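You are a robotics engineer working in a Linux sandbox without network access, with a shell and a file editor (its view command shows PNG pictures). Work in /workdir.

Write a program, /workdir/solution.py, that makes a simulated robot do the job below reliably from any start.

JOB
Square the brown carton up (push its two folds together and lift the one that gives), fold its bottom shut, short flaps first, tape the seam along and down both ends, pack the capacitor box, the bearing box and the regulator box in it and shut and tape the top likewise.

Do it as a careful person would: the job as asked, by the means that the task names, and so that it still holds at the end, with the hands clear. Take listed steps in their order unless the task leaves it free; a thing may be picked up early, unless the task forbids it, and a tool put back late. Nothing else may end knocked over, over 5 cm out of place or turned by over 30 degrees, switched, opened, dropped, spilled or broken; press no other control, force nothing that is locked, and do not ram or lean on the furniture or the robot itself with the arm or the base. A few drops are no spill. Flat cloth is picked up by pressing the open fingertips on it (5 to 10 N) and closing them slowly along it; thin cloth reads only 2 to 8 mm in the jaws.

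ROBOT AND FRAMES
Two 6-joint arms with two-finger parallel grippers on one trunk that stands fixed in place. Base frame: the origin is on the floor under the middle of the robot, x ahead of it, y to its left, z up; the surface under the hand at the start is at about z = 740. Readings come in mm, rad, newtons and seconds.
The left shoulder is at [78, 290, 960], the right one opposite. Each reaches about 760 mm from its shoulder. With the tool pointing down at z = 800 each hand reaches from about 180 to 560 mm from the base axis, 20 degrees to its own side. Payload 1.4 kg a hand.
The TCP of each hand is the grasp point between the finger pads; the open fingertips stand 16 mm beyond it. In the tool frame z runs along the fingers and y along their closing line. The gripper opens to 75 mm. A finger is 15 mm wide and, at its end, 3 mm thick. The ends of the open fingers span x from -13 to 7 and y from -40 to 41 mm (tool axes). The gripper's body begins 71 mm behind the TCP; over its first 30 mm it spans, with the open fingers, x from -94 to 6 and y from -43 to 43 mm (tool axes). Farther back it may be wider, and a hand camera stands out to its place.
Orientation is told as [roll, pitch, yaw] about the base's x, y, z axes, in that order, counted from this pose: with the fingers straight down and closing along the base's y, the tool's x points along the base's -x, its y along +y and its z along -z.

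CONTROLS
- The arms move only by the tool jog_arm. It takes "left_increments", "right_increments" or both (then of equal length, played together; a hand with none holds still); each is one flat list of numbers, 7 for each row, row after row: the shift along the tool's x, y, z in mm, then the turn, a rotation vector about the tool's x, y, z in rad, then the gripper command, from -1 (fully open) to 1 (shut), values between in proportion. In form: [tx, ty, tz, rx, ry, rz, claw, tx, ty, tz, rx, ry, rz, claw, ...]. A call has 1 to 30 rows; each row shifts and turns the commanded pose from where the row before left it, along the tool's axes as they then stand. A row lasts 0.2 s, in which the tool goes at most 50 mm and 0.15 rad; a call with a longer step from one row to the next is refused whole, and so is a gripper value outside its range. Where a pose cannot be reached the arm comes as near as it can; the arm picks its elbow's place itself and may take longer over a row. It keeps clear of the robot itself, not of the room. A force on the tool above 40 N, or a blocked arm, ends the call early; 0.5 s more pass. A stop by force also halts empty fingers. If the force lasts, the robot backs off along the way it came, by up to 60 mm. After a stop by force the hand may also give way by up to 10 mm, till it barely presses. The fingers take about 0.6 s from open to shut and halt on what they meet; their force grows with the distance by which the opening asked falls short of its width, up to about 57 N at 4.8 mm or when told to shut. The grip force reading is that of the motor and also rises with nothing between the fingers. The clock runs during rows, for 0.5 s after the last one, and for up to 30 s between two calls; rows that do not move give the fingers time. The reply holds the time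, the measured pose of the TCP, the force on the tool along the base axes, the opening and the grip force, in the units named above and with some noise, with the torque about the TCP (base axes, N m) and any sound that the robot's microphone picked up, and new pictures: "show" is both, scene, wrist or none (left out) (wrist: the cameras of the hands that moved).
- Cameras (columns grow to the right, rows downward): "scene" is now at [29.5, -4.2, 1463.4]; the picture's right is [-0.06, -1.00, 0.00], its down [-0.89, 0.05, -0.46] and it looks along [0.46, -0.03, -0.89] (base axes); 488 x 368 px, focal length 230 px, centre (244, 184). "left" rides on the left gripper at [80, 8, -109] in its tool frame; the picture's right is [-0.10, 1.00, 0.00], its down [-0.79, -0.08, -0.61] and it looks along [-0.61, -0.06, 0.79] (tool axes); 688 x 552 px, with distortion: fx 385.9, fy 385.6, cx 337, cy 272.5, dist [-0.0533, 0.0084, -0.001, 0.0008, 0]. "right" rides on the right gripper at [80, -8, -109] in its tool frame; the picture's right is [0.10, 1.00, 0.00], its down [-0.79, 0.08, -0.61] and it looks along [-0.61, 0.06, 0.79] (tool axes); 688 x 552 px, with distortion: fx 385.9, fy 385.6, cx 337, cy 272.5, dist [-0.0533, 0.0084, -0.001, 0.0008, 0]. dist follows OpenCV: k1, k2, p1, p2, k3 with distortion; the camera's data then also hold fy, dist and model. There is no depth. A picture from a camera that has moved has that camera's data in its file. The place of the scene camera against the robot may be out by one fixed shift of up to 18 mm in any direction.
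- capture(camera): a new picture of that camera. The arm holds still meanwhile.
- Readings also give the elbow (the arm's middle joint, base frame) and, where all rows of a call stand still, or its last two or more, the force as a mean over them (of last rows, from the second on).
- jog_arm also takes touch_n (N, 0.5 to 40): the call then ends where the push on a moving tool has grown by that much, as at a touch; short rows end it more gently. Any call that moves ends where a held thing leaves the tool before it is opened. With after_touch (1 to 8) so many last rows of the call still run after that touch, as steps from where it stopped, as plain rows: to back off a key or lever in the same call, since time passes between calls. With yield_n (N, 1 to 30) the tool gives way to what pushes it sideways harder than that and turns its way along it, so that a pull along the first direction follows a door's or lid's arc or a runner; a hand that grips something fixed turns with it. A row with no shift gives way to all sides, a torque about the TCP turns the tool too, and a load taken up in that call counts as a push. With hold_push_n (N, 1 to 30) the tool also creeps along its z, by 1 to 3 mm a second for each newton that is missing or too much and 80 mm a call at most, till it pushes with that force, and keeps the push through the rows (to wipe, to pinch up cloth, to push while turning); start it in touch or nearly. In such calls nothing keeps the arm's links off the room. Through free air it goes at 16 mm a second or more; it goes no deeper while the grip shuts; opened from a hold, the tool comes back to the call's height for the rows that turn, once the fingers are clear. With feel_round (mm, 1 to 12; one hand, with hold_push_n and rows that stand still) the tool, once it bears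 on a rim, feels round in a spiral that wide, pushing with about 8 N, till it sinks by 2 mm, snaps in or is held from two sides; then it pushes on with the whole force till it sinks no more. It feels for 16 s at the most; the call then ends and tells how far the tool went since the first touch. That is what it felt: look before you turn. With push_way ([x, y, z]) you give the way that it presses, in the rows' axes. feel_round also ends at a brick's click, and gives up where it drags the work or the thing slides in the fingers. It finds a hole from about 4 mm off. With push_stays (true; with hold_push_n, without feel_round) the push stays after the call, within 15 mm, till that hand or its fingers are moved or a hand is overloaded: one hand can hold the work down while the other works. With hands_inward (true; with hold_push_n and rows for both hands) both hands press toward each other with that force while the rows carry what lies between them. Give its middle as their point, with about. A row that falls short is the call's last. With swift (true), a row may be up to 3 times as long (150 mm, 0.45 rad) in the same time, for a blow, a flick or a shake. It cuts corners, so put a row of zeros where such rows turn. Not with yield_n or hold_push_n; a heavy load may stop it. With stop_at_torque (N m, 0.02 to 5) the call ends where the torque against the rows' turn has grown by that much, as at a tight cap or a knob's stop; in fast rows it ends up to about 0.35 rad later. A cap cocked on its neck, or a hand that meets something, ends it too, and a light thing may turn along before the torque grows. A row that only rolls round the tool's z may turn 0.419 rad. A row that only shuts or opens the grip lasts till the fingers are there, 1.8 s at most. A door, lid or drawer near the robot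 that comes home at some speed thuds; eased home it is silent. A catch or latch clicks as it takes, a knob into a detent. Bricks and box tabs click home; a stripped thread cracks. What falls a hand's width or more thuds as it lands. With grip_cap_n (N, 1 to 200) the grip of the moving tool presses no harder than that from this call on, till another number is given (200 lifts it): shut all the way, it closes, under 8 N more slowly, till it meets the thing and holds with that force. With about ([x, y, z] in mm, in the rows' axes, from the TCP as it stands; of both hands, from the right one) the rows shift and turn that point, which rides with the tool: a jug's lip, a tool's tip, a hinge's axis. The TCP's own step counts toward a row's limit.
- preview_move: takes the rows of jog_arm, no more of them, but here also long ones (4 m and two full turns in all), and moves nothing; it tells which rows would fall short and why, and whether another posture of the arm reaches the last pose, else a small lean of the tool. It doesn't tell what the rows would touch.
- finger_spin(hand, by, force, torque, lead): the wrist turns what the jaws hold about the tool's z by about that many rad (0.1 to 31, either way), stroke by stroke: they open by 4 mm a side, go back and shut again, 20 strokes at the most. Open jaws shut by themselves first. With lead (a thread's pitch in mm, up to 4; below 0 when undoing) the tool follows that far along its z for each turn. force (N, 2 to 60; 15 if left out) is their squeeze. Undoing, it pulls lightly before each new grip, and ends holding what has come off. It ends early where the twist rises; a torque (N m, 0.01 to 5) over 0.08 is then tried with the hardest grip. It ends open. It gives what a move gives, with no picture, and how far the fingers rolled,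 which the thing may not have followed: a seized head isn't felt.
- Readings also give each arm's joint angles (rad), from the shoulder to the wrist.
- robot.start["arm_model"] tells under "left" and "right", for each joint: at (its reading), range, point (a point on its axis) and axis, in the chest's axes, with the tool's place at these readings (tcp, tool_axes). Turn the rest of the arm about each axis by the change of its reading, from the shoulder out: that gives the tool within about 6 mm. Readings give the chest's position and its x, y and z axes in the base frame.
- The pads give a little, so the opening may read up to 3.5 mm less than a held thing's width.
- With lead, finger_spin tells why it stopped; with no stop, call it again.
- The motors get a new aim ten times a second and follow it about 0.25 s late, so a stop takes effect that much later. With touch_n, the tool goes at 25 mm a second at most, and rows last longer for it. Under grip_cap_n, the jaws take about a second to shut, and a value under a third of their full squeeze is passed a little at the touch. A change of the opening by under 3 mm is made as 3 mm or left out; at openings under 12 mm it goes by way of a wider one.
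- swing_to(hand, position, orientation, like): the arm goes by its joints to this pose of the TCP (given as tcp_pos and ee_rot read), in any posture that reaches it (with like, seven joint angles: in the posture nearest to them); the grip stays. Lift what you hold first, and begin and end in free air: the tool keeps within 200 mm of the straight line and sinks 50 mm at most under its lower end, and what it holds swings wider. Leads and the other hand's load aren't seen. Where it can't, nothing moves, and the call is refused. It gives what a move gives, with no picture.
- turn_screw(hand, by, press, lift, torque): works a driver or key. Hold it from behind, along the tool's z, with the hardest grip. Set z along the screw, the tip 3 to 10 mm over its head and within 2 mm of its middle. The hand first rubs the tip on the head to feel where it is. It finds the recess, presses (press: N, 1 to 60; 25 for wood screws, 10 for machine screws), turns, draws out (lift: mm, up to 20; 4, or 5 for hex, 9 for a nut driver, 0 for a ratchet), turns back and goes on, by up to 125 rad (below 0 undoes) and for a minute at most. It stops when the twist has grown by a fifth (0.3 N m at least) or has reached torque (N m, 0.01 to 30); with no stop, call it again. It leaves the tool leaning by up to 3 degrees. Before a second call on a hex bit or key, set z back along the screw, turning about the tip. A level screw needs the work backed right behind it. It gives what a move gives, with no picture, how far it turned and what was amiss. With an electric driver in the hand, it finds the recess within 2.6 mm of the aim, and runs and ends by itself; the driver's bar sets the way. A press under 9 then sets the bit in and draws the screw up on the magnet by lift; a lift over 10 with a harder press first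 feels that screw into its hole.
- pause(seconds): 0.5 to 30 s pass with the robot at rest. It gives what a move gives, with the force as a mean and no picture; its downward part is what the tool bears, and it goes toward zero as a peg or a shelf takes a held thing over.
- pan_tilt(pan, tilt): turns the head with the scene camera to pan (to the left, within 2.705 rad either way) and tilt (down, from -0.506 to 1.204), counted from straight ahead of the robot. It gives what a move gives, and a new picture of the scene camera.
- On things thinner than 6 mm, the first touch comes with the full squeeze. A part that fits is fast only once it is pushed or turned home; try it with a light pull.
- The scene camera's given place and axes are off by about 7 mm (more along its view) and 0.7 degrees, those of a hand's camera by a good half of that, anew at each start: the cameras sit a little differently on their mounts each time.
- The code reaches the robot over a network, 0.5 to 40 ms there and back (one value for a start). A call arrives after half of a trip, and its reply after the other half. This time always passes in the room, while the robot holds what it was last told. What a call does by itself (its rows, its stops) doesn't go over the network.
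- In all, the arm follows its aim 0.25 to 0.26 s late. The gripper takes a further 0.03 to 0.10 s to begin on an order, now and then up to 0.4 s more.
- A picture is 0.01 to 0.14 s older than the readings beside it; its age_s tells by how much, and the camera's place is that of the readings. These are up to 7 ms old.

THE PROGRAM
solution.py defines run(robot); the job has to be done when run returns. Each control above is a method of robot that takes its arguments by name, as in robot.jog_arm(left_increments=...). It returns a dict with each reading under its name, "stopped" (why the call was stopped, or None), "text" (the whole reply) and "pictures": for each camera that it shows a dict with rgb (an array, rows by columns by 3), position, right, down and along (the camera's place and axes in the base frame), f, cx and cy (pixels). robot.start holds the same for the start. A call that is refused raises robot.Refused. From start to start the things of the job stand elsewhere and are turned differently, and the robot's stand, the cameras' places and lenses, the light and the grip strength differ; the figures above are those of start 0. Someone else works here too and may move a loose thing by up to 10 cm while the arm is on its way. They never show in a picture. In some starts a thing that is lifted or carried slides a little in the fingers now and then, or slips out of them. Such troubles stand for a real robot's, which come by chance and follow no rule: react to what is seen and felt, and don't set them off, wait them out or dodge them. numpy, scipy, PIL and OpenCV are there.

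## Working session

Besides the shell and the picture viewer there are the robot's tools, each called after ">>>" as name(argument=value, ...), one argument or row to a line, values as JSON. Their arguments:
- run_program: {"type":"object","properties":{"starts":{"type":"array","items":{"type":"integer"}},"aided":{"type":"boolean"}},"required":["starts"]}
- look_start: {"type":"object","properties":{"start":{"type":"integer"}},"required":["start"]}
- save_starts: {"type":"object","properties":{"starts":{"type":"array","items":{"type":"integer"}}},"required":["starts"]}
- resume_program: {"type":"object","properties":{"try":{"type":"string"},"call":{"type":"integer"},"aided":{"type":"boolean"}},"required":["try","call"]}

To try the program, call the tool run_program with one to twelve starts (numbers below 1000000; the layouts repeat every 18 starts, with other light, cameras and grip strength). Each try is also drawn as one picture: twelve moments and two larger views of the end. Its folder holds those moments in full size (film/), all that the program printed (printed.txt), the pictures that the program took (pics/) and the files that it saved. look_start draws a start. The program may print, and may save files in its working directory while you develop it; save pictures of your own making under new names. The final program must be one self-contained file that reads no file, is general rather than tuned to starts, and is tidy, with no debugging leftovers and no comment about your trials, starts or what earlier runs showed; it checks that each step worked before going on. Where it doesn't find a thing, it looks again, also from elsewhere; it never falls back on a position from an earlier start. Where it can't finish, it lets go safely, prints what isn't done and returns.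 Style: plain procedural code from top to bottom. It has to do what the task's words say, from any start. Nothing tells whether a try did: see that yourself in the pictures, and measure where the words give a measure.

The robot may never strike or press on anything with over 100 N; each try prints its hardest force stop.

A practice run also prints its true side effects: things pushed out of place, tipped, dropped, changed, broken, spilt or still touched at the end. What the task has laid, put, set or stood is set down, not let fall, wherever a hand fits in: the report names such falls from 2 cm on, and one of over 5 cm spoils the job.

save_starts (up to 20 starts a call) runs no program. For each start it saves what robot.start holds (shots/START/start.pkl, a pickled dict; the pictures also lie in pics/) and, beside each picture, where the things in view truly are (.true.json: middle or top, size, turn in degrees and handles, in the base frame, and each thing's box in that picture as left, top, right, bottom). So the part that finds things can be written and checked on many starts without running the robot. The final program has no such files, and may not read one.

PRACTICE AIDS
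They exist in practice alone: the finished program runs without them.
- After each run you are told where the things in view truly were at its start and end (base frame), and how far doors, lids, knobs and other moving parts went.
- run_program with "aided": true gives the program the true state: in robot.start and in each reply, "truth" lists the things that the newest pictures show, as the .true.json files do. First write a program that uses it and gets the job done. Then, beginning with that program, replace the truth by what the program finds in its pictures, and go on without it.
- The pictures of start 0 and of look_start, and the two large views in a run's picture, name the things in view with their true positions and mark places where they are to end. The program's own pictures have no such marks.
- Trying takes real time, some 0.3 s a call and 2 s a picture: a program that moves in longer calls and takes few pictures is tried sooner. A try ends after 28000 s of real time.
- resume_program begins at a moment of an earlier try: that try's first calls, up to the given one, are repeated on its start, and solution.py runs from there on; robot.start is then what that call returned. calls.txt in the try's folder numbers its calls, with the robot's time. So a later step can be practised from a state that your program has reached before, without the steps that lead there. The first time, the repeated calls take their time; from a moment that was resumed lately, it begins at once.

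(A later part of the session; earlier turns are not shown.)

```bash
cd /workdir; cat src/a_base.py
```

```text
"""Squares up a flat carton, shuts and tapes its bottom, packs three boxes and shuts and tapes its top.

Lengths are in mm, forces in N, moments in N m. A hand's pose is (fingertip position, tool axes).
"""
import itertools
import re
from functools import partial

import cv2
import numpy as np
from scipy.optimize import least_squares, minimize
from scipy.spatial.transform import Rotation

X, Y, Z = np.eye(3)
rad = np.radians
TABLE = 740.0

SIDE = {"left": 1.0, "right": -1.0}
DOWN = np.diag([-1.0, 1.0, -1.0])
AHEAD = np.array([[0.0, 0, 1], [0, 1, 0], [-1, 0, 0]])
TIP = 16 * Z
JOINT_LOW = np.array([-2.583, -1.535, 0.035, -1.535, 0.035, -2.059])
JOINT_HIGH = np.array([3.019, 2.059, 3.054, 1.535, 3.106, 2.059])
JOINT_STIFFNESS = np.array([80.0, 80, 80, 10, 10, 10])
TRUNK, AROUND_TRUNK = (870 * Z, 0, (316, 820, 23)), (800 * Z, 0, (366, 870, 100))
SHOULDER_PLATE = np.array([(165, 415, 882), (165, -415, 882), (-100, -415, 882), (-100, 415, 882)])

LENGTH, WIDTH, HEIGHT, FLAP, BOARD = 220.0, 150.0, 100.6, 76.8, 3.5
SHUT = dict.fromkeys(("near", "far", "left", "right"), 90.0)
KEPT_FOLD, LOCKING_FOLD, CREASED = 0.52, 65.0, 43.0
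BOXES = {"capacitor box": (75, 36, 36), "regulator box": (70, 50, 45), "bearing box": (50, 40, 28)}
PACKING_SIDE = {"capacitor box": 1, "bearing box": -1, "regulator box": 0}
BOX_GRIP = 10
STOCK_EDGE = 262.0
HOLD_BACK, PUSH_RADIUS, PINCH_DEPTH = 45.0, 62.0, 19.0
WORK_PLACE = np.array([365, -20, TABLE])
PACKING_SITE = {"at": WORK_PLACE, "yaw": rad(-86)}
TURNING_SITE = {"at": np.array([435, -70, TABLE]), "yaw": rad(-90)}
TIPPING_SITE = {"at": np.array([441, -76, TABLE]), "yaw": rad(-90)}
FAR_CREASE_SITE = {"at": np.array([420, -190, TABLE]), "yaw": rad(-83)}
TAPE_SITE = {"at": np.array([404, -260, TABLE]), "yaw": rad(-55)}
PACK_YAW = rad(-72)

GUN_HALF, GUN_WEIGHT = 29.0, 5.5
GUN_REST = np.array([385, -540, TABLE + GUN_HALF]), rad(30)
GUN_ROLLING_SITE = np.array([405, -538, TABLE + GUN_HALF]), rad(-44)
ROLLER, GUN_BALANCE = np.array([141.5, -50.5, 0]), np.array([10.0, -10, -3])
GUN_HANDLE, GUN_HUB = np.array([-88.0, -17, 0]), np.array([33, 7.5, 0])
GUN_LIES = Rotation.from_euler("zx", ((0, 0), (6.4, 90), (0, 180), (-21, -90), (5, -90), (28, -90), (49, -90)),
                               degrees=True).as_matrix()
GUN_GRASP = np.array([-42.0, -17, -20]), Rotation.from_euler("xy", (180, -20), degrees=True).as_matrix()

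# Hue, its spread and the least saturation, with the table taken as white.
COLOURS = {"card": (31, 11, 0.22), "tape": (29, 10, 0.54), "red": (2, 14, 0.42), "capacitor box": (60, 21, 0.36),
           "bearing box": (218, 25, 0.28), "regulator box": (137, 35, 0.2)}
GLOSSY = "bearing box", "regulator box"
LIGHT_IN_CARTON = np.float32((1.09, 1, 0.84))

state = {}


# ---------------------------------------------------------------- geometry

def vec(*values):
    return np.array(values, float)


def unit(v):
    return v / np.linalg.norm(v)


def turn(rotation_vector):
    return cv2.Rodrigues(np.asarray(rotation_vector, float))[0]


def turn_between(a, b):
    return Rotation.from_matrix(a.T @ b).as_rotvec()


def blend(a, b, degrees):
    """Direction a, turned toward the direction b that is square to it."""
    return a * np.cos(rad(degrees)) + b * np.sin(rad(degrees))


def axes(z, x):
    z = unit(z)
    x = unit(x - z * (z @ x))
    return np.column_stack([x, np.cross(z, x), z])


def shifted(pose, shift):
    return pose[0] + shift, pose[1]


def heading(R):
    return np.arctan2(R[1, 0], R[0, 0])


def wrapped(angle, period=2 * np.pi):
    return (angle + period / 2) % period - period / 2


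# ---------------------------------------------------------------- the arms

def arm_chain(hand, q):
    """Place and axes of each link from the shoulder out, and last those of the fingertip."""
    side = SIDE[hand]
    turns = (-side * q[0] * Z, q[1] * Y, (q[2] - np.pi / 2) * Y, q[3] * Y,
             side * (q[4] - np.pi / 2) * Z, -side * q[5] * X)
    links = ((20, 0, 0), (0, 0, 264), (245, 0, 60), (74, 0, 0), (0, 0, 0), (182.3, 0, -44))
    p, R, chain = vec(60, 300 * side, 960), np.eye(3), []
    for joint, link in zip(turns, links):
        R = R @ turn(joint)
        chain.append((p, R))
        p = p + R @ link
    return chain + [(p, R @ AHEAD)]


def solve_arm(hand, pose):
    """Joint angles for a pose, and how far they are inside their ranges (below 0: out of reach)."""
    side = SIDE[hand]
    wrist = pose[0] - pose[1] @ (44, 0, 182.3) - (60, 300 * side, 960)
    azimuth = np.arctan2(wrist[1], wrist[0])
    M = turn(-azimuth * Z) @ pose[1] @ AHEAD.T
    yaw = np.arcsin(np.clip(M[1, 0], -1, 1))
    pitch = np.arctan2(-M[2, 0], M[0, 0])
    roll = np.arctan2(-M[1, 2], M[1, 1])
    out = np.hypot(wrist[0], wrist[1]) - 20 - 74 * np.cos(pitch)
    up = wrist[2] + 74 * np.sin(pitch)
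    upper, fore, span = 264.0, np.hypot(245, 60), np.hypot(out, up)
    bend = np.arccos(np.clip((span ** 2 - upper ** 2 - fore ** 2) / (2 * upper * fore), -1, 1))
    shoulder = np.arctan2(out, up) - np.arctan2(fore * np.sin(bend), upper + fore * np.cos(bend))
    elbow = bend + np.arctan2(60, 245)
    q = vec(-side * azimuth, shoulder, elbow, pitch - shoulder - elbow + np.pi / 2,
            np.pi / 2 + side * yaw, -side * roll)
    return q, min((q - JOINT_LOW).min(), (JOINT_HIGH - q).min(), (upper + fore - span) / 100)


def outward(hand, place):
    """The level way from a shoulder to a place."""
    return (place - (60, 300 * SIDE[hand], 0)) * (1, 1, 0)


def reachable(hand, pose, margin=0.08):
    return solve_arm(hand, pose)[1] > margin and clearance(hand_spheres(hand, pose, 75), *TRUNK) > 150 * margin


def leaned_into_reach(hand, pose, force=0 * Z):
    """The pose with the tool leaned outward, or inward, as little as lets the hand exert the force there."""
    across = unit(np.cross(outward(hand, pose[0]), Z))
    for margin, degrees in itertools.product((0.12, 0.02, -0.1), sorted(range(-60, 61, 2), key=abs)):
        leaned = pose[0], turn(rad(degrees) * across) @ pose[1]
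        if reachable(hand, leaned, margin) and solve_arm(hand, loaded(hand, leaned, force))[1] > margin - 0.08:
            return leaned
    raise RuntimeError(f"the {hand} hand cannot reach {pose[0].round()}")


def within_ranges(hand, pose):
    """The pose, or the nearest one to it where a joint would just pass its end."""
    q, margin = solve_arm(hand, pose)
    require(margin > -0.2, f"the {hand} hand cannot reach {pose[0].round()}")
    return pose if margin > 0.01 else arm_chain(hand, np.clip(q, JOINT_LOW + 0.01, JOINT_HIGH - 0.01))[-1]


def loaded(hand, pose, force, at=None, moment=(0, 0, 0)):
    """The aim at which the soft joints hold the pose while exerting a force and a moment."""
    q = solve_arm(hand, pose)[0]
    at = pose[0] if at is None else at
    side = SIDE[hand]
    torques = [(R @ axis) @ (np.cross(at - p, force) / 1000 + moment)
               for (p, R), axis in zip(arm_chain(hand, q), (-side * Z, Y, Y, Y, side * Z, -side * X))]
    return arm_chain(hand, q + torques / JOINT_STIFFNESS)[-1]


def hand_spheres(hand, pose, opening):
    """Rows of x, y, z and radius that fill the fingers, the gripper's body and its camera."""
    y = 8 * SIDE[hand]
    parts = [np.linspace((-44, 0, -182, 31), (-44, 0, -121, 31), 3),
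             np.linspace((0, y, -131, 7), (75, y, -131, 7), 7), [(86, y, -133, 17)]]
    parts += [np.linspace((-79, row, -102, 16), (-9, row, -102, 16), 4) for row in (-28, 0, 28)]
    for finger, t in itertools.product((-1, 1), np.linspace(0, 1, 9)):
        r = 2 + 11 * t
        rest = finger * (opening / 2 + r), -2 - 75 * t, r
        parts.append(np.linspace((7 - r - 15 * t, *rest), (r - 13 - 65 * t, *rest), 4))
    spheres = np.vstack(parts)
    return np.c_[pose[0] + spheres[:, :3] @ pose[1].T, spheres[:, 3]]


def arm_spheres(hand, q, opening):
    _, (shoulder, _), (elbow, fore), (pitch, link), (wrist, _), _, pose = arm_chain(hand, q)
    knee = elbow + fore @ (50, 0, 58)
    links = ((shoulder, elbow, 42, 7), (elbow, knee, 50, 3), (knee, pitch, 38, 7),
             (pitch, wrist, 33, 3), (wrist, wrist + 60 * link[:, 2], 33, 3))
    return np.vstack([np.linspace((*a, r), (*b, r), n) for a, b, r, n in links]
                     + [hand_spheres(hand, pose, opening)])


def clearance(spheres, place, yaw, size):
    """The least distance of the spheres from a block that stands at a place."""
    local = (spheres[:, :3] - place - size[2] / 2 * Z) @ turn(yaw * Z)
    return (np.linalg.norm(np.maximum(np.abs(local) - np.divide(size, 2), 0), axis=1) - spheres[:, 3]).min()


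# ---------------------------------------------------------------- moving

def ask(control, **arguments):
    try:
        reply = getattr(state["robot"], control)(**arguments)
    except state["robot"].Refused as refusal:
        raise RuntimeError(f"a call was refused ({refusal})") from refusal
    state["reading"].update({name: value for name, value in reply.items() if name != "pictures"})
    return reply


def pose_of(hand):
    reading = state["reading"]
    R = Rotation.from_euler("xyz", reading[hand + "_ee_rot"]).as_matrix() @ DOWN
    return reading[hand + "_tcp_pos"] + R @ TIP, R


def gap_of(hand):
    return state["reading"][hand + "_finger_gap"]


def cut_into_rows(paths, step, spin):
    """For each hand the pose at the end of each row; the hands pass their n-th poses together."""
    rows = {hand: [state["aim"][hand]] for hand in paths}
    for i in range(max(map(len, paths.values()))):
        legs = {}
        for hand, path in paths.items():
            (p, R), goal = rows[hand][-1], within_ranges(hand, path[min(i, len(path) - 1)])
            legs[hand] = p, R, goal[0] - p, turn_between(R, goal[1])
        count = 1 + int(max(max(np.linalg.norm(way) / step, np.linalg.norm(twist) / spin)
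                            for _, _, way, twist in legs.values()))
        for hand, (p, R, way, twist) in legs.items():
            rows[hand] += [(p + way * t, R @ turn(twist * t)) for t in np.arange(1, count + 1) / count]
    return {hand: [within_ranges(hand, pose) for pose in poses[1:]] for hand, poses in rows.items()}


def increments(hand, poses):
    numbers = []
    for (p, R), (to, Q) in zip([state["aim"][hand]] + poses, poses):
        numbers += [*R.T @ (to - Q @ TIP - p + R @ TIP), *turn_between(R, Q), 1 - state["opening"][hand] / 37.5]
    return [float(number) for number in numbers]


def move(paths, step=45.0, spin=0.145, opening=None, **options):
    """Takes each named hand through its list of poses. Returns what was heard on the way."""
    if opening is not None:
        state["opening"].update(dict.fromkeys(paths, opening))
        state["holding"] -= set(paths)
    rows = cut_into_rows(paths, step, spin)
    heard = ""
    while any(rows.values()):
        reply = ask("jog_arm", **{hand + "_increments": increments(hand, rows[hand][:30]) for hand in rows}, **options)
        heard += " ".join(line for line in reply["text"].split("\n") if "heard" in line)
        stopped, short = reply["stopped"], "out of reach" in reply["text"]
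        done = int(re.search(r"row (\d+)", stopped or reply["text"])[1]) if stopped or short else 30
        for hand in rows:
            state["aim"][hand] = pose_of(hand) if stopped else rows[hand][:done][-1]
        state["astray"].update(SIDE if stopped or short else ())
        require(not short or "short by 0.0 mm" in reply["text"], "a move fell short")
        require(not stopped or "left the tool" in stopped, f"a move was stopped ({stopped})")
        lost = {hand for hand in state["holding"] if gap_of(hand) < 1}
        state["holding"] -= lost
        require(lost.isdisjoint(rows), "what was held slipped out of the fingers")
        rows = cut_into_rows({hand: poses[done - bool(stopped):] for hand, poses in rows.items()}, step, spin)
    return heard


def restore_aim(hand):
    """A move that falls short leaves the robot's commanded pose off the program's aim; this sets it there again."""
    if hand in state["astray"]:
        tip, R = state["aim"][hand]
        ask("swing_to", hand=hand, position=(tip - R @ TIP).tolist(),
            orientation=Rotation.from_matrix(R @ DOWN).as_euler("xyz").tolist())
        state["astray"].remove(hand)


def route(hand, *goals):
    """Poses through free air from the present aim by way of the goals, with all joints turning evenly."""
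    path, q = [], solve_arm(hand, state["aim"][hand])[0]
    for goal in goals:
        end = solve_arm(hand, within_ranges(hand, goal))[0]
        probe = [arm_chain(hand, angles)[-1] for angles in np.linspace(q, end, 9)]
        count = 1 + int(8 * max(max(np.linalg.norm(b[0] - a[0]) / 43, np.linalg.norm(turn_between(a[1], b[1])) / 0.139)
                                for a, b in zip(probe, probe[1:])))
        path += [arm_chain(hand, angles)[-1] for angles in np.linspace(q, end, count + 1)[1:]]
        q = end
    return path


def settle(hand, pose, tolerance=2.5):
    """Makes up for the joints' friction until the hand reads the pose, or something is in its way."""
    limit = 20
    while tolerance < np.linalg.norm(pose[0] - pose_of(hand)[0]) < limit:
        error = pose[0] - pose_of(hand)[0]
        move({hand: [shifted(state["aim"][hand], error)]})
        limit = 0.8 * np.linalg.norm(error)


def grip(hand, opening, **options):
    move({hand: [state["aim"][hand]]}, opening=opening, **options)
    return gap_of(hand)


def take_hold(hand, thing, width, force=200, leeway=8):
    require(abs(grip(hand, 0, grip_cap_n=force) - width) < min(0.75 * width, leeway), f"the {thing} was missed")
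    state["holding"].add(hand)


def raised(hand, azimuth, reach, lean=0.3):
    swing = turn(rad(azimuth) * Z)
    tip = vec(60, 300 * SIDE[hand], 1000) + reach * swing @ X
    return leaned_into_reach(hand, (tip, swing @ turn(-lean * Y) @ DOWN))


def aside(hand):
    """A pose beside the work, out of the head camera's way."""
    return raised(hand, 20 if hand == "left" else -55, 275)


def step_aside(*hands):
    move({hand: route(hand, aside(hand)) for hand in hands})
    for hand in hands:
        restore_aim(hand)


def require(condition, failure):
    if not condition:
        raise RuntimeError(failure)
```

```bash
cd /workdir; cat src/b_look.py
```

```text
# ---------------------------------------------------------------- pictures

def table_colour(view, rgb):
    """The common colour nearest to grey among the places where the bare table should show."""
    seen = 1 + sample(view, rgb, state["bare table"])[sample(view, view["hidden"], state["bare table"]) == 0]
    require(len(seen) > 8, "a camera does not see the table")
    colour = np.ones(3)
    for _ in range(4):
        colour = np.median(seen[np.argsort(np.ptp(np.log(seen / colour), axis=1))[:len(seen) * 4 // 9]], axis=0)
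    return colour


def view_of(camera, picture):
    """A picture without distortion or colour cast, its camera's corrected pose, and what the arms hide in it."""
    zoom = 2 if camera == "scene" else 1
    K = vec((picture["f"], 0, picture["cx"]), (0, picture.get("fy", picture["f"]), picture["cy"]), Z)
    rgb = cv2.undistort(picture["rgb"], K, vec(*picture.get("dist", [0] * 5)))
    rgb = cv2.GaussianBlur(cv2.resize(rgb.astype(np.float32), None, fx=zoom, fy=zoom), (0, 0), 0.8)
    shift, twist = state["mounts"].get(camera, np.zeros((2, 3)))
    R = np.column_stack([picture["right"], picture["down"], picture["along"]])
    view = {"place": picture["position"] + R @ shift, "axes": R @ turn(twist), "f": zoom * K[0, 0],
            "centre": zoom * (K[:2, 2] + 0.5) - 0.5, "hidden": np.zeros(rgb.shape[:2], np.uint8),
            "glare": rgb.max(2) > 240, "clutter": False, "evidence": {}}
    for hand in SIDE:
        spheres = arm_spheres(hand, solve_arm(hand, pose_of(hand))[0], gap_of(hand))
        depths = (spheres[:, :3] - view["place"]) @ view["axes"][:, 2]
        for spot, radius, depth in zip(project(view, spheres[:, :3]), spheres[:, 3] + 4 * zoom, depths):
            if depth > radius + 45:
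                cv2.circle(view["hidden"], spot.astype(int), int(view["f"] * radius / depth), 1, -1)
    cv2.fillConvexPoly(view["hidden"], project(view, SHOULDER_PLATE).astype(np.int32), int(camera == "scene"))
    if camera not in state["white"]:
        state["white"][camera] = table_colour(view, rgb)
    view["rgb"] = rgb / state["white"][camera]
    view["hsv"] = cv2.cvtColor(view["rgb"], cv2.COLOR_RGB2HSV)
    return view


def look(camera, swing=0.0):
    if camera == "scene" and swing != state["head"]:
        ask("pan_tilt", pan=swing - 0.15, tilt=1.0)
        state["head"] = swing
    view = view_of(camera, ask("capture", camera=camera)["pictures"][camera])
    return dict(view, clutter=state["clutter"]) if camera == "scene" and not swing else view


def project(view, points):
    local = (points - view["place"]) @ view["axes"]
    return view["centre"] + view["f"] * local[..., :2] / np.maximum(local[..., 2:], 20)


def point_at(view, pixel, height):
    ray = view["axes"] @ (*(pixel - view["centre"]) / view["f"], 1)
    return view["place"] + ray * (height - view["place"][2]) / min(ray[2], -0.01)


def sample(view, image, points):
    columns, rows = project(view, points).round().astype(int).T
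    inside = (columns >= 0) & (rows >= 0) & (columns < image.shape[1]) & (rows < image.shape[0])
    return image[rows[inside], columns[inside]]


def likeness(view, colour):
    """How well each pixel matches a colour, from 0 to 1."""
    hue, saturation, value = cv2.split(view["hsv"])
    if colour == "shade":
        return np.clip(3 - 10 * value, 0, 1) * (1 - view["hidden"])
    middle, spread, least = COLOURS[colour]
    if colour in GLOSSY:
        saturation = saturation * np.maximum(value, 1) ** 2
    return (np.clip((spread - abs(wrapped(hue - middle, 360))) / 6 + 0.5, 0, 1)
            * np.clip((saturation - least) / 0.14 + 0.5, 0, 1) * (value > 0.12))


def evidence(view, colour):
    """For each pixel: 1 for the colour, -1 for background, and near 0 for what may be in front of it."""
    if colour not in view["evidence"]:
        match = likeness(view, colour)
        _, saturation, value = cv2.split(view["hsv"])
        unclear = view["hidden"] | (value < 0.2) | (view["glare"] & (value > 1.15) & (colour in BOXES))
        against = np.where(unclear, 0.05, np.where(saturation > 0.33, 0.5, 1))

        # What is seen nearly level may stand beyond the table, and counts less.
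        rays = (np.dstack(np.indices(match.shape)[::-1]) - view["centre"]) / view["f"]
        trust = np.where(rays @ view["axes"][2, :2] + view["axes"][2, 2] > -0.35, 0.3, 1)
        trust = np.where(view["clutter"] & (colour == "card"), 0, trust)
        view["evidence"][colour] = (match * trust - (1 - match) * against).astype(np.float32)
    return view["evidence"][colour]


def agreement(view, shape):
    """Draws a shape, a list of convex parts as (colour, corners) from back to front: evidence for it, and its area."""
    outlines = [project(view, corners) for _, corners in shape]
    spots, size = np.vstack(outlines), view["hidden"].shape[::-1]
    low, high = (np.clip(limit, 0, size).astype(int) for limit in (spots.min(0), spots.max(0) + 2))
    if (high <= low).any():
        return 0.0, 1
    canvas = np.zeros((high - low)[::-1], np.uint8)
    colours = [None] + list({colour for colour, _ in shape if colour})
    for (colour, _), outline in zip(shape, outlines):
        hull = cv2.convexHull((16 * (outline - low)).astype(np.int32))
        cv2.fillConvexPoly(canvas, hull, colours.index(colour), shift=4)
    window = np.s_[low[1]:high[1], low[0]:high[0]]
    total = sum(float(np.sum(evidence(view, colour)[window], where=canvas == i))
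                for i, colour in enumerate(colours) if colour)
    return total, 1 + cv2.countNonZero(canvas)


def fit(view, shape_of, guess, steps, stiffness=0.0):
    """Adjusts the numbers of a shape until it covers its colours: numbers, evidence, and evidence per pixel."""
    area = agreement(view, shape_of(vec(*guess)))[1]

    def cost(change):
        return np.sum(stiffness * change ** 2) - agreement(view, shape_of(guess + change * steps))[0] / area

    change = np.zeros(len(steps))
    for size in (1, -0.5, 0.25):
        simplex = change + size * np.eye(len(steps) + 1, len(steps), -1)
        change = minimize(cost, change, method="Nelder-Mead",
                          options={"initial_simplex": simplex, "xatol": 0.04, "fatol": 1, "maxfev": 60 * len(steps)}).x
    numbers = guess + change * steps
    total, area = agreement(view, shape_of(numbers))
    return numbers, total, total / area


def best_fit(view, kinds, steps, stiffness=0.0):
    """Fits each (label, shape function, guesses): the winner's label, numbers and evidence per pixel."""
    fits = [(label, *fit(view, shape_of, guess, steps, stiffness)) for label, shape_of, guesses in kinds
            for guess in sorted(guesses, key=lambda guess: -agreement(view, shape_of(vec(*guess)))[0])[:2]]
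    label, numbers, _, share = max(fits, key=lambda result: result[2], default=(None, None, 0, 0))
    return label, numbers, share


def displacement(view, shape, pivot):
    """The small shift and turn about a pivot that bring a shape onto its picture, and the evidence per pixel."""
    def moved(numbers):
        return [(colour, pivot + numbers[:3] + (corners - pivot) @ turn(numbers[3:]).T) for colour, corners in shape]

    numbers, _, share = fit(view, moved, np.zeros(6), (7, 7, 7, 0.1, 0.1, 0.1), 0.006)
    return numbers[:3], turn(numbers[3:]), share


def inside_table(place):
    """How far a place is from the table's edge; below 0 it is off the table."""
    return cv2.pointPolygonTest(state["table"], (float(place[0]), float(place[1])), True)


def patches(view, colour, height, least):
    """Places over the table where at least so many square mm of a colour show, largest first."""
    mask = cv2.morphologyEx((likeness(view, colour) > 0.5).astype(np.uint8), cv2.MORPH_CLOSE, np.ones((5, 5)))
    _, _, stats, middles = cv2.connectedComponentsWithStats(mask)
    places = []
    for i in 1 + np.argsort(-stats[1:, cv2.CC_STAT_AREA]):
        place = point_at(view, middles[i], height)
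        area = stats[i, cv2.CC_STAT_AREA] * ((place - view["place"]) @ view["axes"][:, 2] / view["f"]) ** 2
        if area > least and inside_table(place) > (-120 if colour == "red" else 0):
            places.append(place)
    return places[:3]


# ---------------------------------------------------------------- shapes of the things

def prism(outline, low, high):
    return vec(*[(x, y, z) for x, y in outline for z in (low, high)])


def disc(x, y, radius):
    return [(x + radius * np.cos(angle), y + radius * np.sin(angle)) for angle in np.arange(20) * np.pi / 10]


def box_shape(name, size, numbers):
    x, y, yaw, floor = numbers
    corners = prism(itertools.product((-size[0] / 2, size[0] / 2), (-size[1] / 2, size[1] / 2)), 0, size[2])
    return [(name, corners @ turn(yaw * Z).T + (x, y, floor))]


def fingertip_shape(pose, numbers):
    outlines = {"unchanged": ((-16, 6), (16, 6), (18, -42), (-52, -42)),
                "changed": ((-9, -4), (6, -4), (8, -42), (-39, -42))}
    return [(colour, pose[0] + (outline + numbers) @ pose[1][:, ::2].T) for colour, outline in outlines.items()]


def carton_shape(carton, numbers):
    x, y, yaw, skew = numbers
    along, across, _ = turn(yaw * Z).T
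    lying = carton["stance"] == "lying"
    up, side = (-across, Z) if lying else (Z, across)
    slant, normal = np.cos(skew) * along + np.sin(skew) * side, np.sin(skew) * along - np.cos(skew) * side
    length, width = (LENGTH / 2 + BOARD * np.sin(skew)) * along, (WIDTH / 2 + BOARD * np.sin(skew)) * slant
    depth = (HEIGHT + (BOARD / 2 if carton["floor"] else FLAP)) * up
    rim = vec(x, y, TABLE) + (width + HEIGHT / 2 * up + 2 * BOARD * np.cos(skew) ** 2 * Z if lying else depth)
    floor = rim - depth + vec(length + width, length - width, width - length, -length - width)
    shape = [("card", floor)] if carton["floor"] else []
    for name, hinge, half, inward in (("near", rim - width, length, side), ("far", rim + width, length, -side),
                                      ("left", rim - length, width, normal), ("right", rim + length, width, -normal)):
        for reach in (-depth, FLAP * blend(up, inward, carton["flaps"][name])):
            shape.append(("card", hinge + vec(half, -half, reach + half, reach - half)))
    return shape


def known_carton(**changes):
    carton = dict(state["carton"], **changes)
    return carton_shape(carton, (*carton["at"][:2], carton["yaw"], carton["skew"]))


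# Colour, corners, and a point that ranks the part from back to front.
GUN_PARTS = (("red", prism(itertools.product((-154, -29), (-28, -6)), -10, 20), (-93, -17, 0)),
             ("tape", prism(disc(33, 7.5, 55), -20, 26), (33, 7.5, 0)),
             ("tape", prism(disc(141.5, -50.5, 12) + [(45, -47)], -22, 24), (110, -50, 0)),
             ("red", prism(disc(33, 7.5, 37), 26, 29), (0, 0, 2000)),
             ("red", prism(disc(33, 7.5, 37), -21, -20), (0, 0, -2000)),
             (None, prism([(-45, 20), (-45, -30), (140, -62), (152, -48), (132, -24), (45, 20)], -29, -27),
              (0, 0, -3000)))


def gun_shape(view, place, G):
    sight = G.T @ (place - view["place"])
    parts = sorted(GUN_PARTS, key=lambda part: -sight @ part[2])
    return [(colour, place + corners @ G.T) for colour, corners, _ in parts]


def resting_gun(lie, numbers):
    """Place and axes of the gun when it touches the table."""
    x, y, yaw = numbers
    return vec(x, y, TABLE - min((corners @ lie[2]).min() for _, corners, _ in GUN_PARTS)), turn(yaw * Z) @ lie


def resting_gun_shape(view, lie, numbers):
    return gun_shape(view, *resting_gun(lie, numbers))


# ---------------------------------------------------------------- finding the things

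def find_table(view):
    grid = vec(*itertools.product(range(170, 720, 10), range(-900, 600, 10), [TABLE]))
    columns, rows = project(view, grid).astype(np.float32).T.reshape(2, 55, -1)
    _, saturation, value = cv2.split(view["hsv"])
    grey = (saturation < 0.13) & (abs(value - 0.95) < 0.3) & (view["hidden"] == 0)
    from_above = cv2.remap(grey.astype(np.uint8), columns, rows, cv2.INTER_NEAREST)
    bare = cv2.morphologyEx(from_above, cv2.MORPH_OPEN, np.ones((3, 3)))
    _, labels, stats, _ = cv2.connectedComponentsWithStats(bare)
    state["bare table"] = grid[((stats[labels, cv2.CC_STAT_AREA] > 400) & (labels > 0)).ravel()]
    require(len(state["bare table"]), "the table is not to be seen")
    state["table"] = cv2.convexHull(state["bare table"][:, :2].astype(np.float32))


def find_clutter(view):
    """Marks what is brown but is neither carton nor tape, such as the pictures on the leaflet."""
    brown = (likeness(view, "card") > 0.4).astype(np.uint8)
    for _, corners in known_carton() + gun_shape(view, *state["gun"]):
        cv2.fillConvexPoly(brown, cv2.convexHull(project(view, corners).astype(np.int32)), 0)
    state["clutter"] = cv2.dilate(cv2.erode(brown, np.ones((5, 5))), np.ones((7, 7))) > 0


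def calibrate_head_camera(before):
    """Shows the shut fingers to the head camera and corrects its pose till it sees them where they are read."""
    tips, pixels, doubts = [], [], []
    for stations in (((470, 190, -50), (470, -400, 30)), ((400, 20, -75), (400, -110, 70))):
        paths = {}
        for hand, (x, y, azimuth) in zip(SIDE, stations):
            tip, pointing = vec(x, y, TABLE + 130), blend(blend(X, Y, azimuth), -Z, 10)
            paths[hand] = route(hand, (tip, axes(pointing, SIDE[hand] * np.cross(tip - before["place"], pointing))))
        move(paths, opening=0)
        view = look("scene")
        change = np.clip(10 * abs(np.log((view["rgb"] + 0.05) / (before["rgb"] + 0.05))).max(2) - 3, -1, 1)
        view["evidence"].update(changed=change, unchanged=-change)
        for pose, doubt in zip(map(pose_of, SIDE), (2.2, 4.0)):
            guesses = itertools.product(range(-32, 33, 8), repeat=2)
            _, shift, share = best_fit(view, [(None, partial(fingertip_shape, pose), guesses)], (4, 4))
            if share > 0.6:
                doubts.append([doubt])
                tips.append(pose[0])
                pixels.append(project(view, pose[0] + pose[1][:, ::2] @ shift))
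    require(len(tips) > 1, "the head camera does not see the fingers")
    spread = vec([9], [0.008])

    def misfit(numbers):
        shift, twist = spread * numbers.reshape(2, 3)
        view = dict(before, place=before["place"] + before["axes"] @ shift, axes=before["axes"] @ turn(twist))
        return np.r_[((project(view, vec(*tips)) - pixels) / doubts).ravel(), numbers]

    state["mounts"]["scene"] = spread * least_squares(misfit, np.zeros(6), loss="soft_l1").x.reshape(2, 3)


def more_and_more_views(hand):
    """From the head, then with the free hands aside and the head turned, then from a hand held over the table."""
    yield look("scene")
    step_aside(*set(SIDE) - state["holding"])
    for swing in (0, 0.4, -0.4):
        yield look("scene", swing)
    for azimuth, reach, lean in ((5, 230, 0), (-45, 230, 0), (-55, 420, 0.3), (-20, 420, 0.3), (40, 330, 0.1)):
        move({hand: route(hand, raised(hand, SIDE[hand] * azimuth, reach, lean))}, opening=75)
        yield look(hand)
    step_aside(hand)


def search(thing, find, hand="left"):
    for view in more_and_more_views(hand):
        found = find(view)
        if found:
            return found
    raise RuntimeError(f"the {thing} is not to be seen")


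def box_in(view, name):
    """Place, direction and size of a box. One that has fallen may lie on any of its sides."""
    a, b, c = BOXES[name]
    sizes = [(a, b, c)] + [(a, c, b), (b, c, a)] * (name in state["maybe fallen"])
    guesses = [(*place[:2], yaw, TABLE) for place in patches(view, name, TABLE + c / 2, 500)
               for yaw in rad(np.arange(0, 180, 20))]
    size, numbers, share = best_fit(view, [(size, partial(box_shape, name, size), guesses) for size in sizes],
                                    (6, 6, 0.2, 4), (0, 0, 0, 0.004))
    note("share", name, share) if share < 0.5 else None
    return (vec(*numbers[:2], TABLE), numbers[2], size) if share > 0.25 else None


def carton_in(view, least=0.3, **changes):
    """The carton's place, direction and skew."""
    carton, kinds = dict(state["carton"], **changes), []
    for skew in {carton["skew"], max(carton["skew"], rad(70))}:
        middle = np.vstack([corners for _, corners in carton_shape(carton, (0, 0, 0, skew))]).mean(0)
        guesses = [(*(place - turn(yaw * Z) @ middle)[:2], yaw, skew)
                   for place in patches(view, "card", middle[2], 12000)
                   for yaw in carton["yaw"] + rad(np.arange(-45, 46, 15))]
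        if "at" in carton:
            guesses.append((*carton["at"][:2], carton["yaw"], skew))
        kinds.append((None, partial(carton_shape, carton), guesses))
    _, numbers, share = best_fit(view, kinds, (12, 12, 0.08, 0.1), (0, 0, 0, 0.001))
    return dict(at=vec(*numbers[:2], TABLE), yaw=numbers[2], skew=numbers[3]) if share > least else None


def gun_in(view):
    """Place and axes of the gun, on whichever side it rests. The tape on the carton does not count."""
    for _, corners in known_carton():
        cv2.fillConvexPoly(evidence(view, "tape"), cv2.convexHull(project(view, corners).astype(np.int32)), -0.1)
    kinds = []
    for lie in GUN_LIES:
        handle = resting_gun(lie, (0, 0, 0))[0] + lie @ GUN_HANDLE
        guesses = [(*(place - turn(yaw * Z) @ handle)[:2], yaw) for place in patches(view, "red", handle[2], 900)
                   for yaw in rad(np.arange(-180, 180, 10))]
        kinds.append((lie, partial(resting_gun_shape, view, lie), guesses))
    lie, numbers, share = best_fit(view, kinds, (8, 8, 0.1))
    if share < 0.14:
        return None
    place, G = resting_gun(lie, numbers)
    in_picture = len(sample(view, view["hidden"], place + vec(GUN_HANDLE, GUN_HUB, ROLLER) @ G.T)) == 3
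    return (place, G) if in_picture else None


def look_at_carton():
    state["carton"].update(search("carton", carton_in))


def carton_seems_moved():
    """Judges by the little that the head camera sees of the carton past the hands."""
    view = look("scene")
    seen = carton_in(view, least=0.1)
    if not seen:
        return True
    (here, area), (there, _) = agreement(view, known_carton()), agreement(view, known_carton(**seen))
    return np.linalg.norm(seen["at"] - state["carton"]["at"]) > 16 and there - here > 0.05 * area


def confirm_carton():
    """Makes sure that the carton is still where it was seen. A doubt that a clear look has settled does not count."""
    at = state["carton"]["at"]
    if carton_seems_moved() and np.linalg.norm(at - state.pop("doubted place", 0 * Z)) > 6:
        state["doubted place"] = at
        raise RuntimeError("the carton was moved")


def offset_in(view, hand, thing, shape, limit, pivot=0 * Z):
    """The shift at the fingertips and the turn by which the camera of a hand sees a thing off its expected place.

    What the picture leaves open is put down to a turn about the pivot, which is counted from the fingertips.
    """
    shift, twist, share = displacement(view, shape, pose_of(hand)[0] + pivot)
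    shift = shift + pivot - twist @ pivot
    note("offset", thing, hand, shift.round(), np.degrees(turn_between(np.eye(3), twist)).round(), share)
    least = 0.2 if hand in state["holding"] else 0.4
    require(share > least and np.linalg.norm(shift) < limit, f"the {thing} was moved")
    return shift, twist


def carton_offset(hand, pivot=0 * Z):
    """The carton's offset as a hand sees it. A box in the fingers speaks neither for nor against card behind it."""
    view = look(hand)
    if "box in hand" in state:
        (name, size, grasp, Q), (tip, R) = state["box in hand"], pose_of("left")
        (_, corners), = box_shape(name, np.add(size, 5), (0, 0, 0, -2))
        outline = project(view, tip + (corners - grasp) @ Q @ R.T)
        cv2.fillConvexPoly(evidence(view, "card"), cv2.convexHull(outline.astype(np.int32)), 0.05)
    return offset_in(view, hand, "carton", known_carton(), 35, pivot)


def edge_offset(view, edge, way):
    """The shift along a way from the expected edge of the card to where it ends; none against a brown background."""
    line = edge + np.arange(-35, 45)[:, None] * way
    beyond = np.argmax(np.r_[0, np.cumsum(sample(view, likeness(view, "card"), line) - 0.75)]) - 35
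    note("edge", beyond)
    return beyond * way * (-25 < beyond < 38)


def locate_boxes():
    view = look("scene")
    state["boxes"] = {name: box_in(view, name) or search(name, partial(box_in, name=name))
                      for name in BOXES if name not in state["packed"]}


def sight_packed(names):
    """The corners of boxes, along and across the carton, as the left hand sees them from inside it."""
    view, outlines = look("left"), {}
    view["hsv"] = cv2.cvtColor(view["rgb"] / LIGHT_IN_CARTON, cv2.COLOR_RGB2HSV)
    for name in names:
        seen = box_in(view, name)
        require(seen and np.linalg.norm(seen[0] - state["carton"]["at"]) < 100, f"the {name} is not in the carton")
        (_, corners), = box_shape(name, seen[2], (*seen[0][:2], seen[1], TABLE))
        outlines[name] = (corners - state["carton"]["at"]) @ turn(state["carton"]["yaw"] * Z)
    return outlines


def locate_gun():
    state["gun"] = search("tape gun", gun_in, "right")


def gun_offset():
    view = look("right")
    return offset_in(view, "right", "tape gun", gun_shape(view, *state["gun"]), 42)[0]


def survey():
    step_aside("left", "right")
    calibrate_head_camera(look("scene"))
    step_aside("left", "right")
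    find_table(look("scene"))

    # A camera's first picture sets its white, so it has to show the bare table.
    for hand in SIDE:
        look(hand)
    look_at_carton()
    locate_gun()
    find_clutter(look("scene"))
    state["gun home"] = state["gun"][0], heading(state["gun"][1])
```

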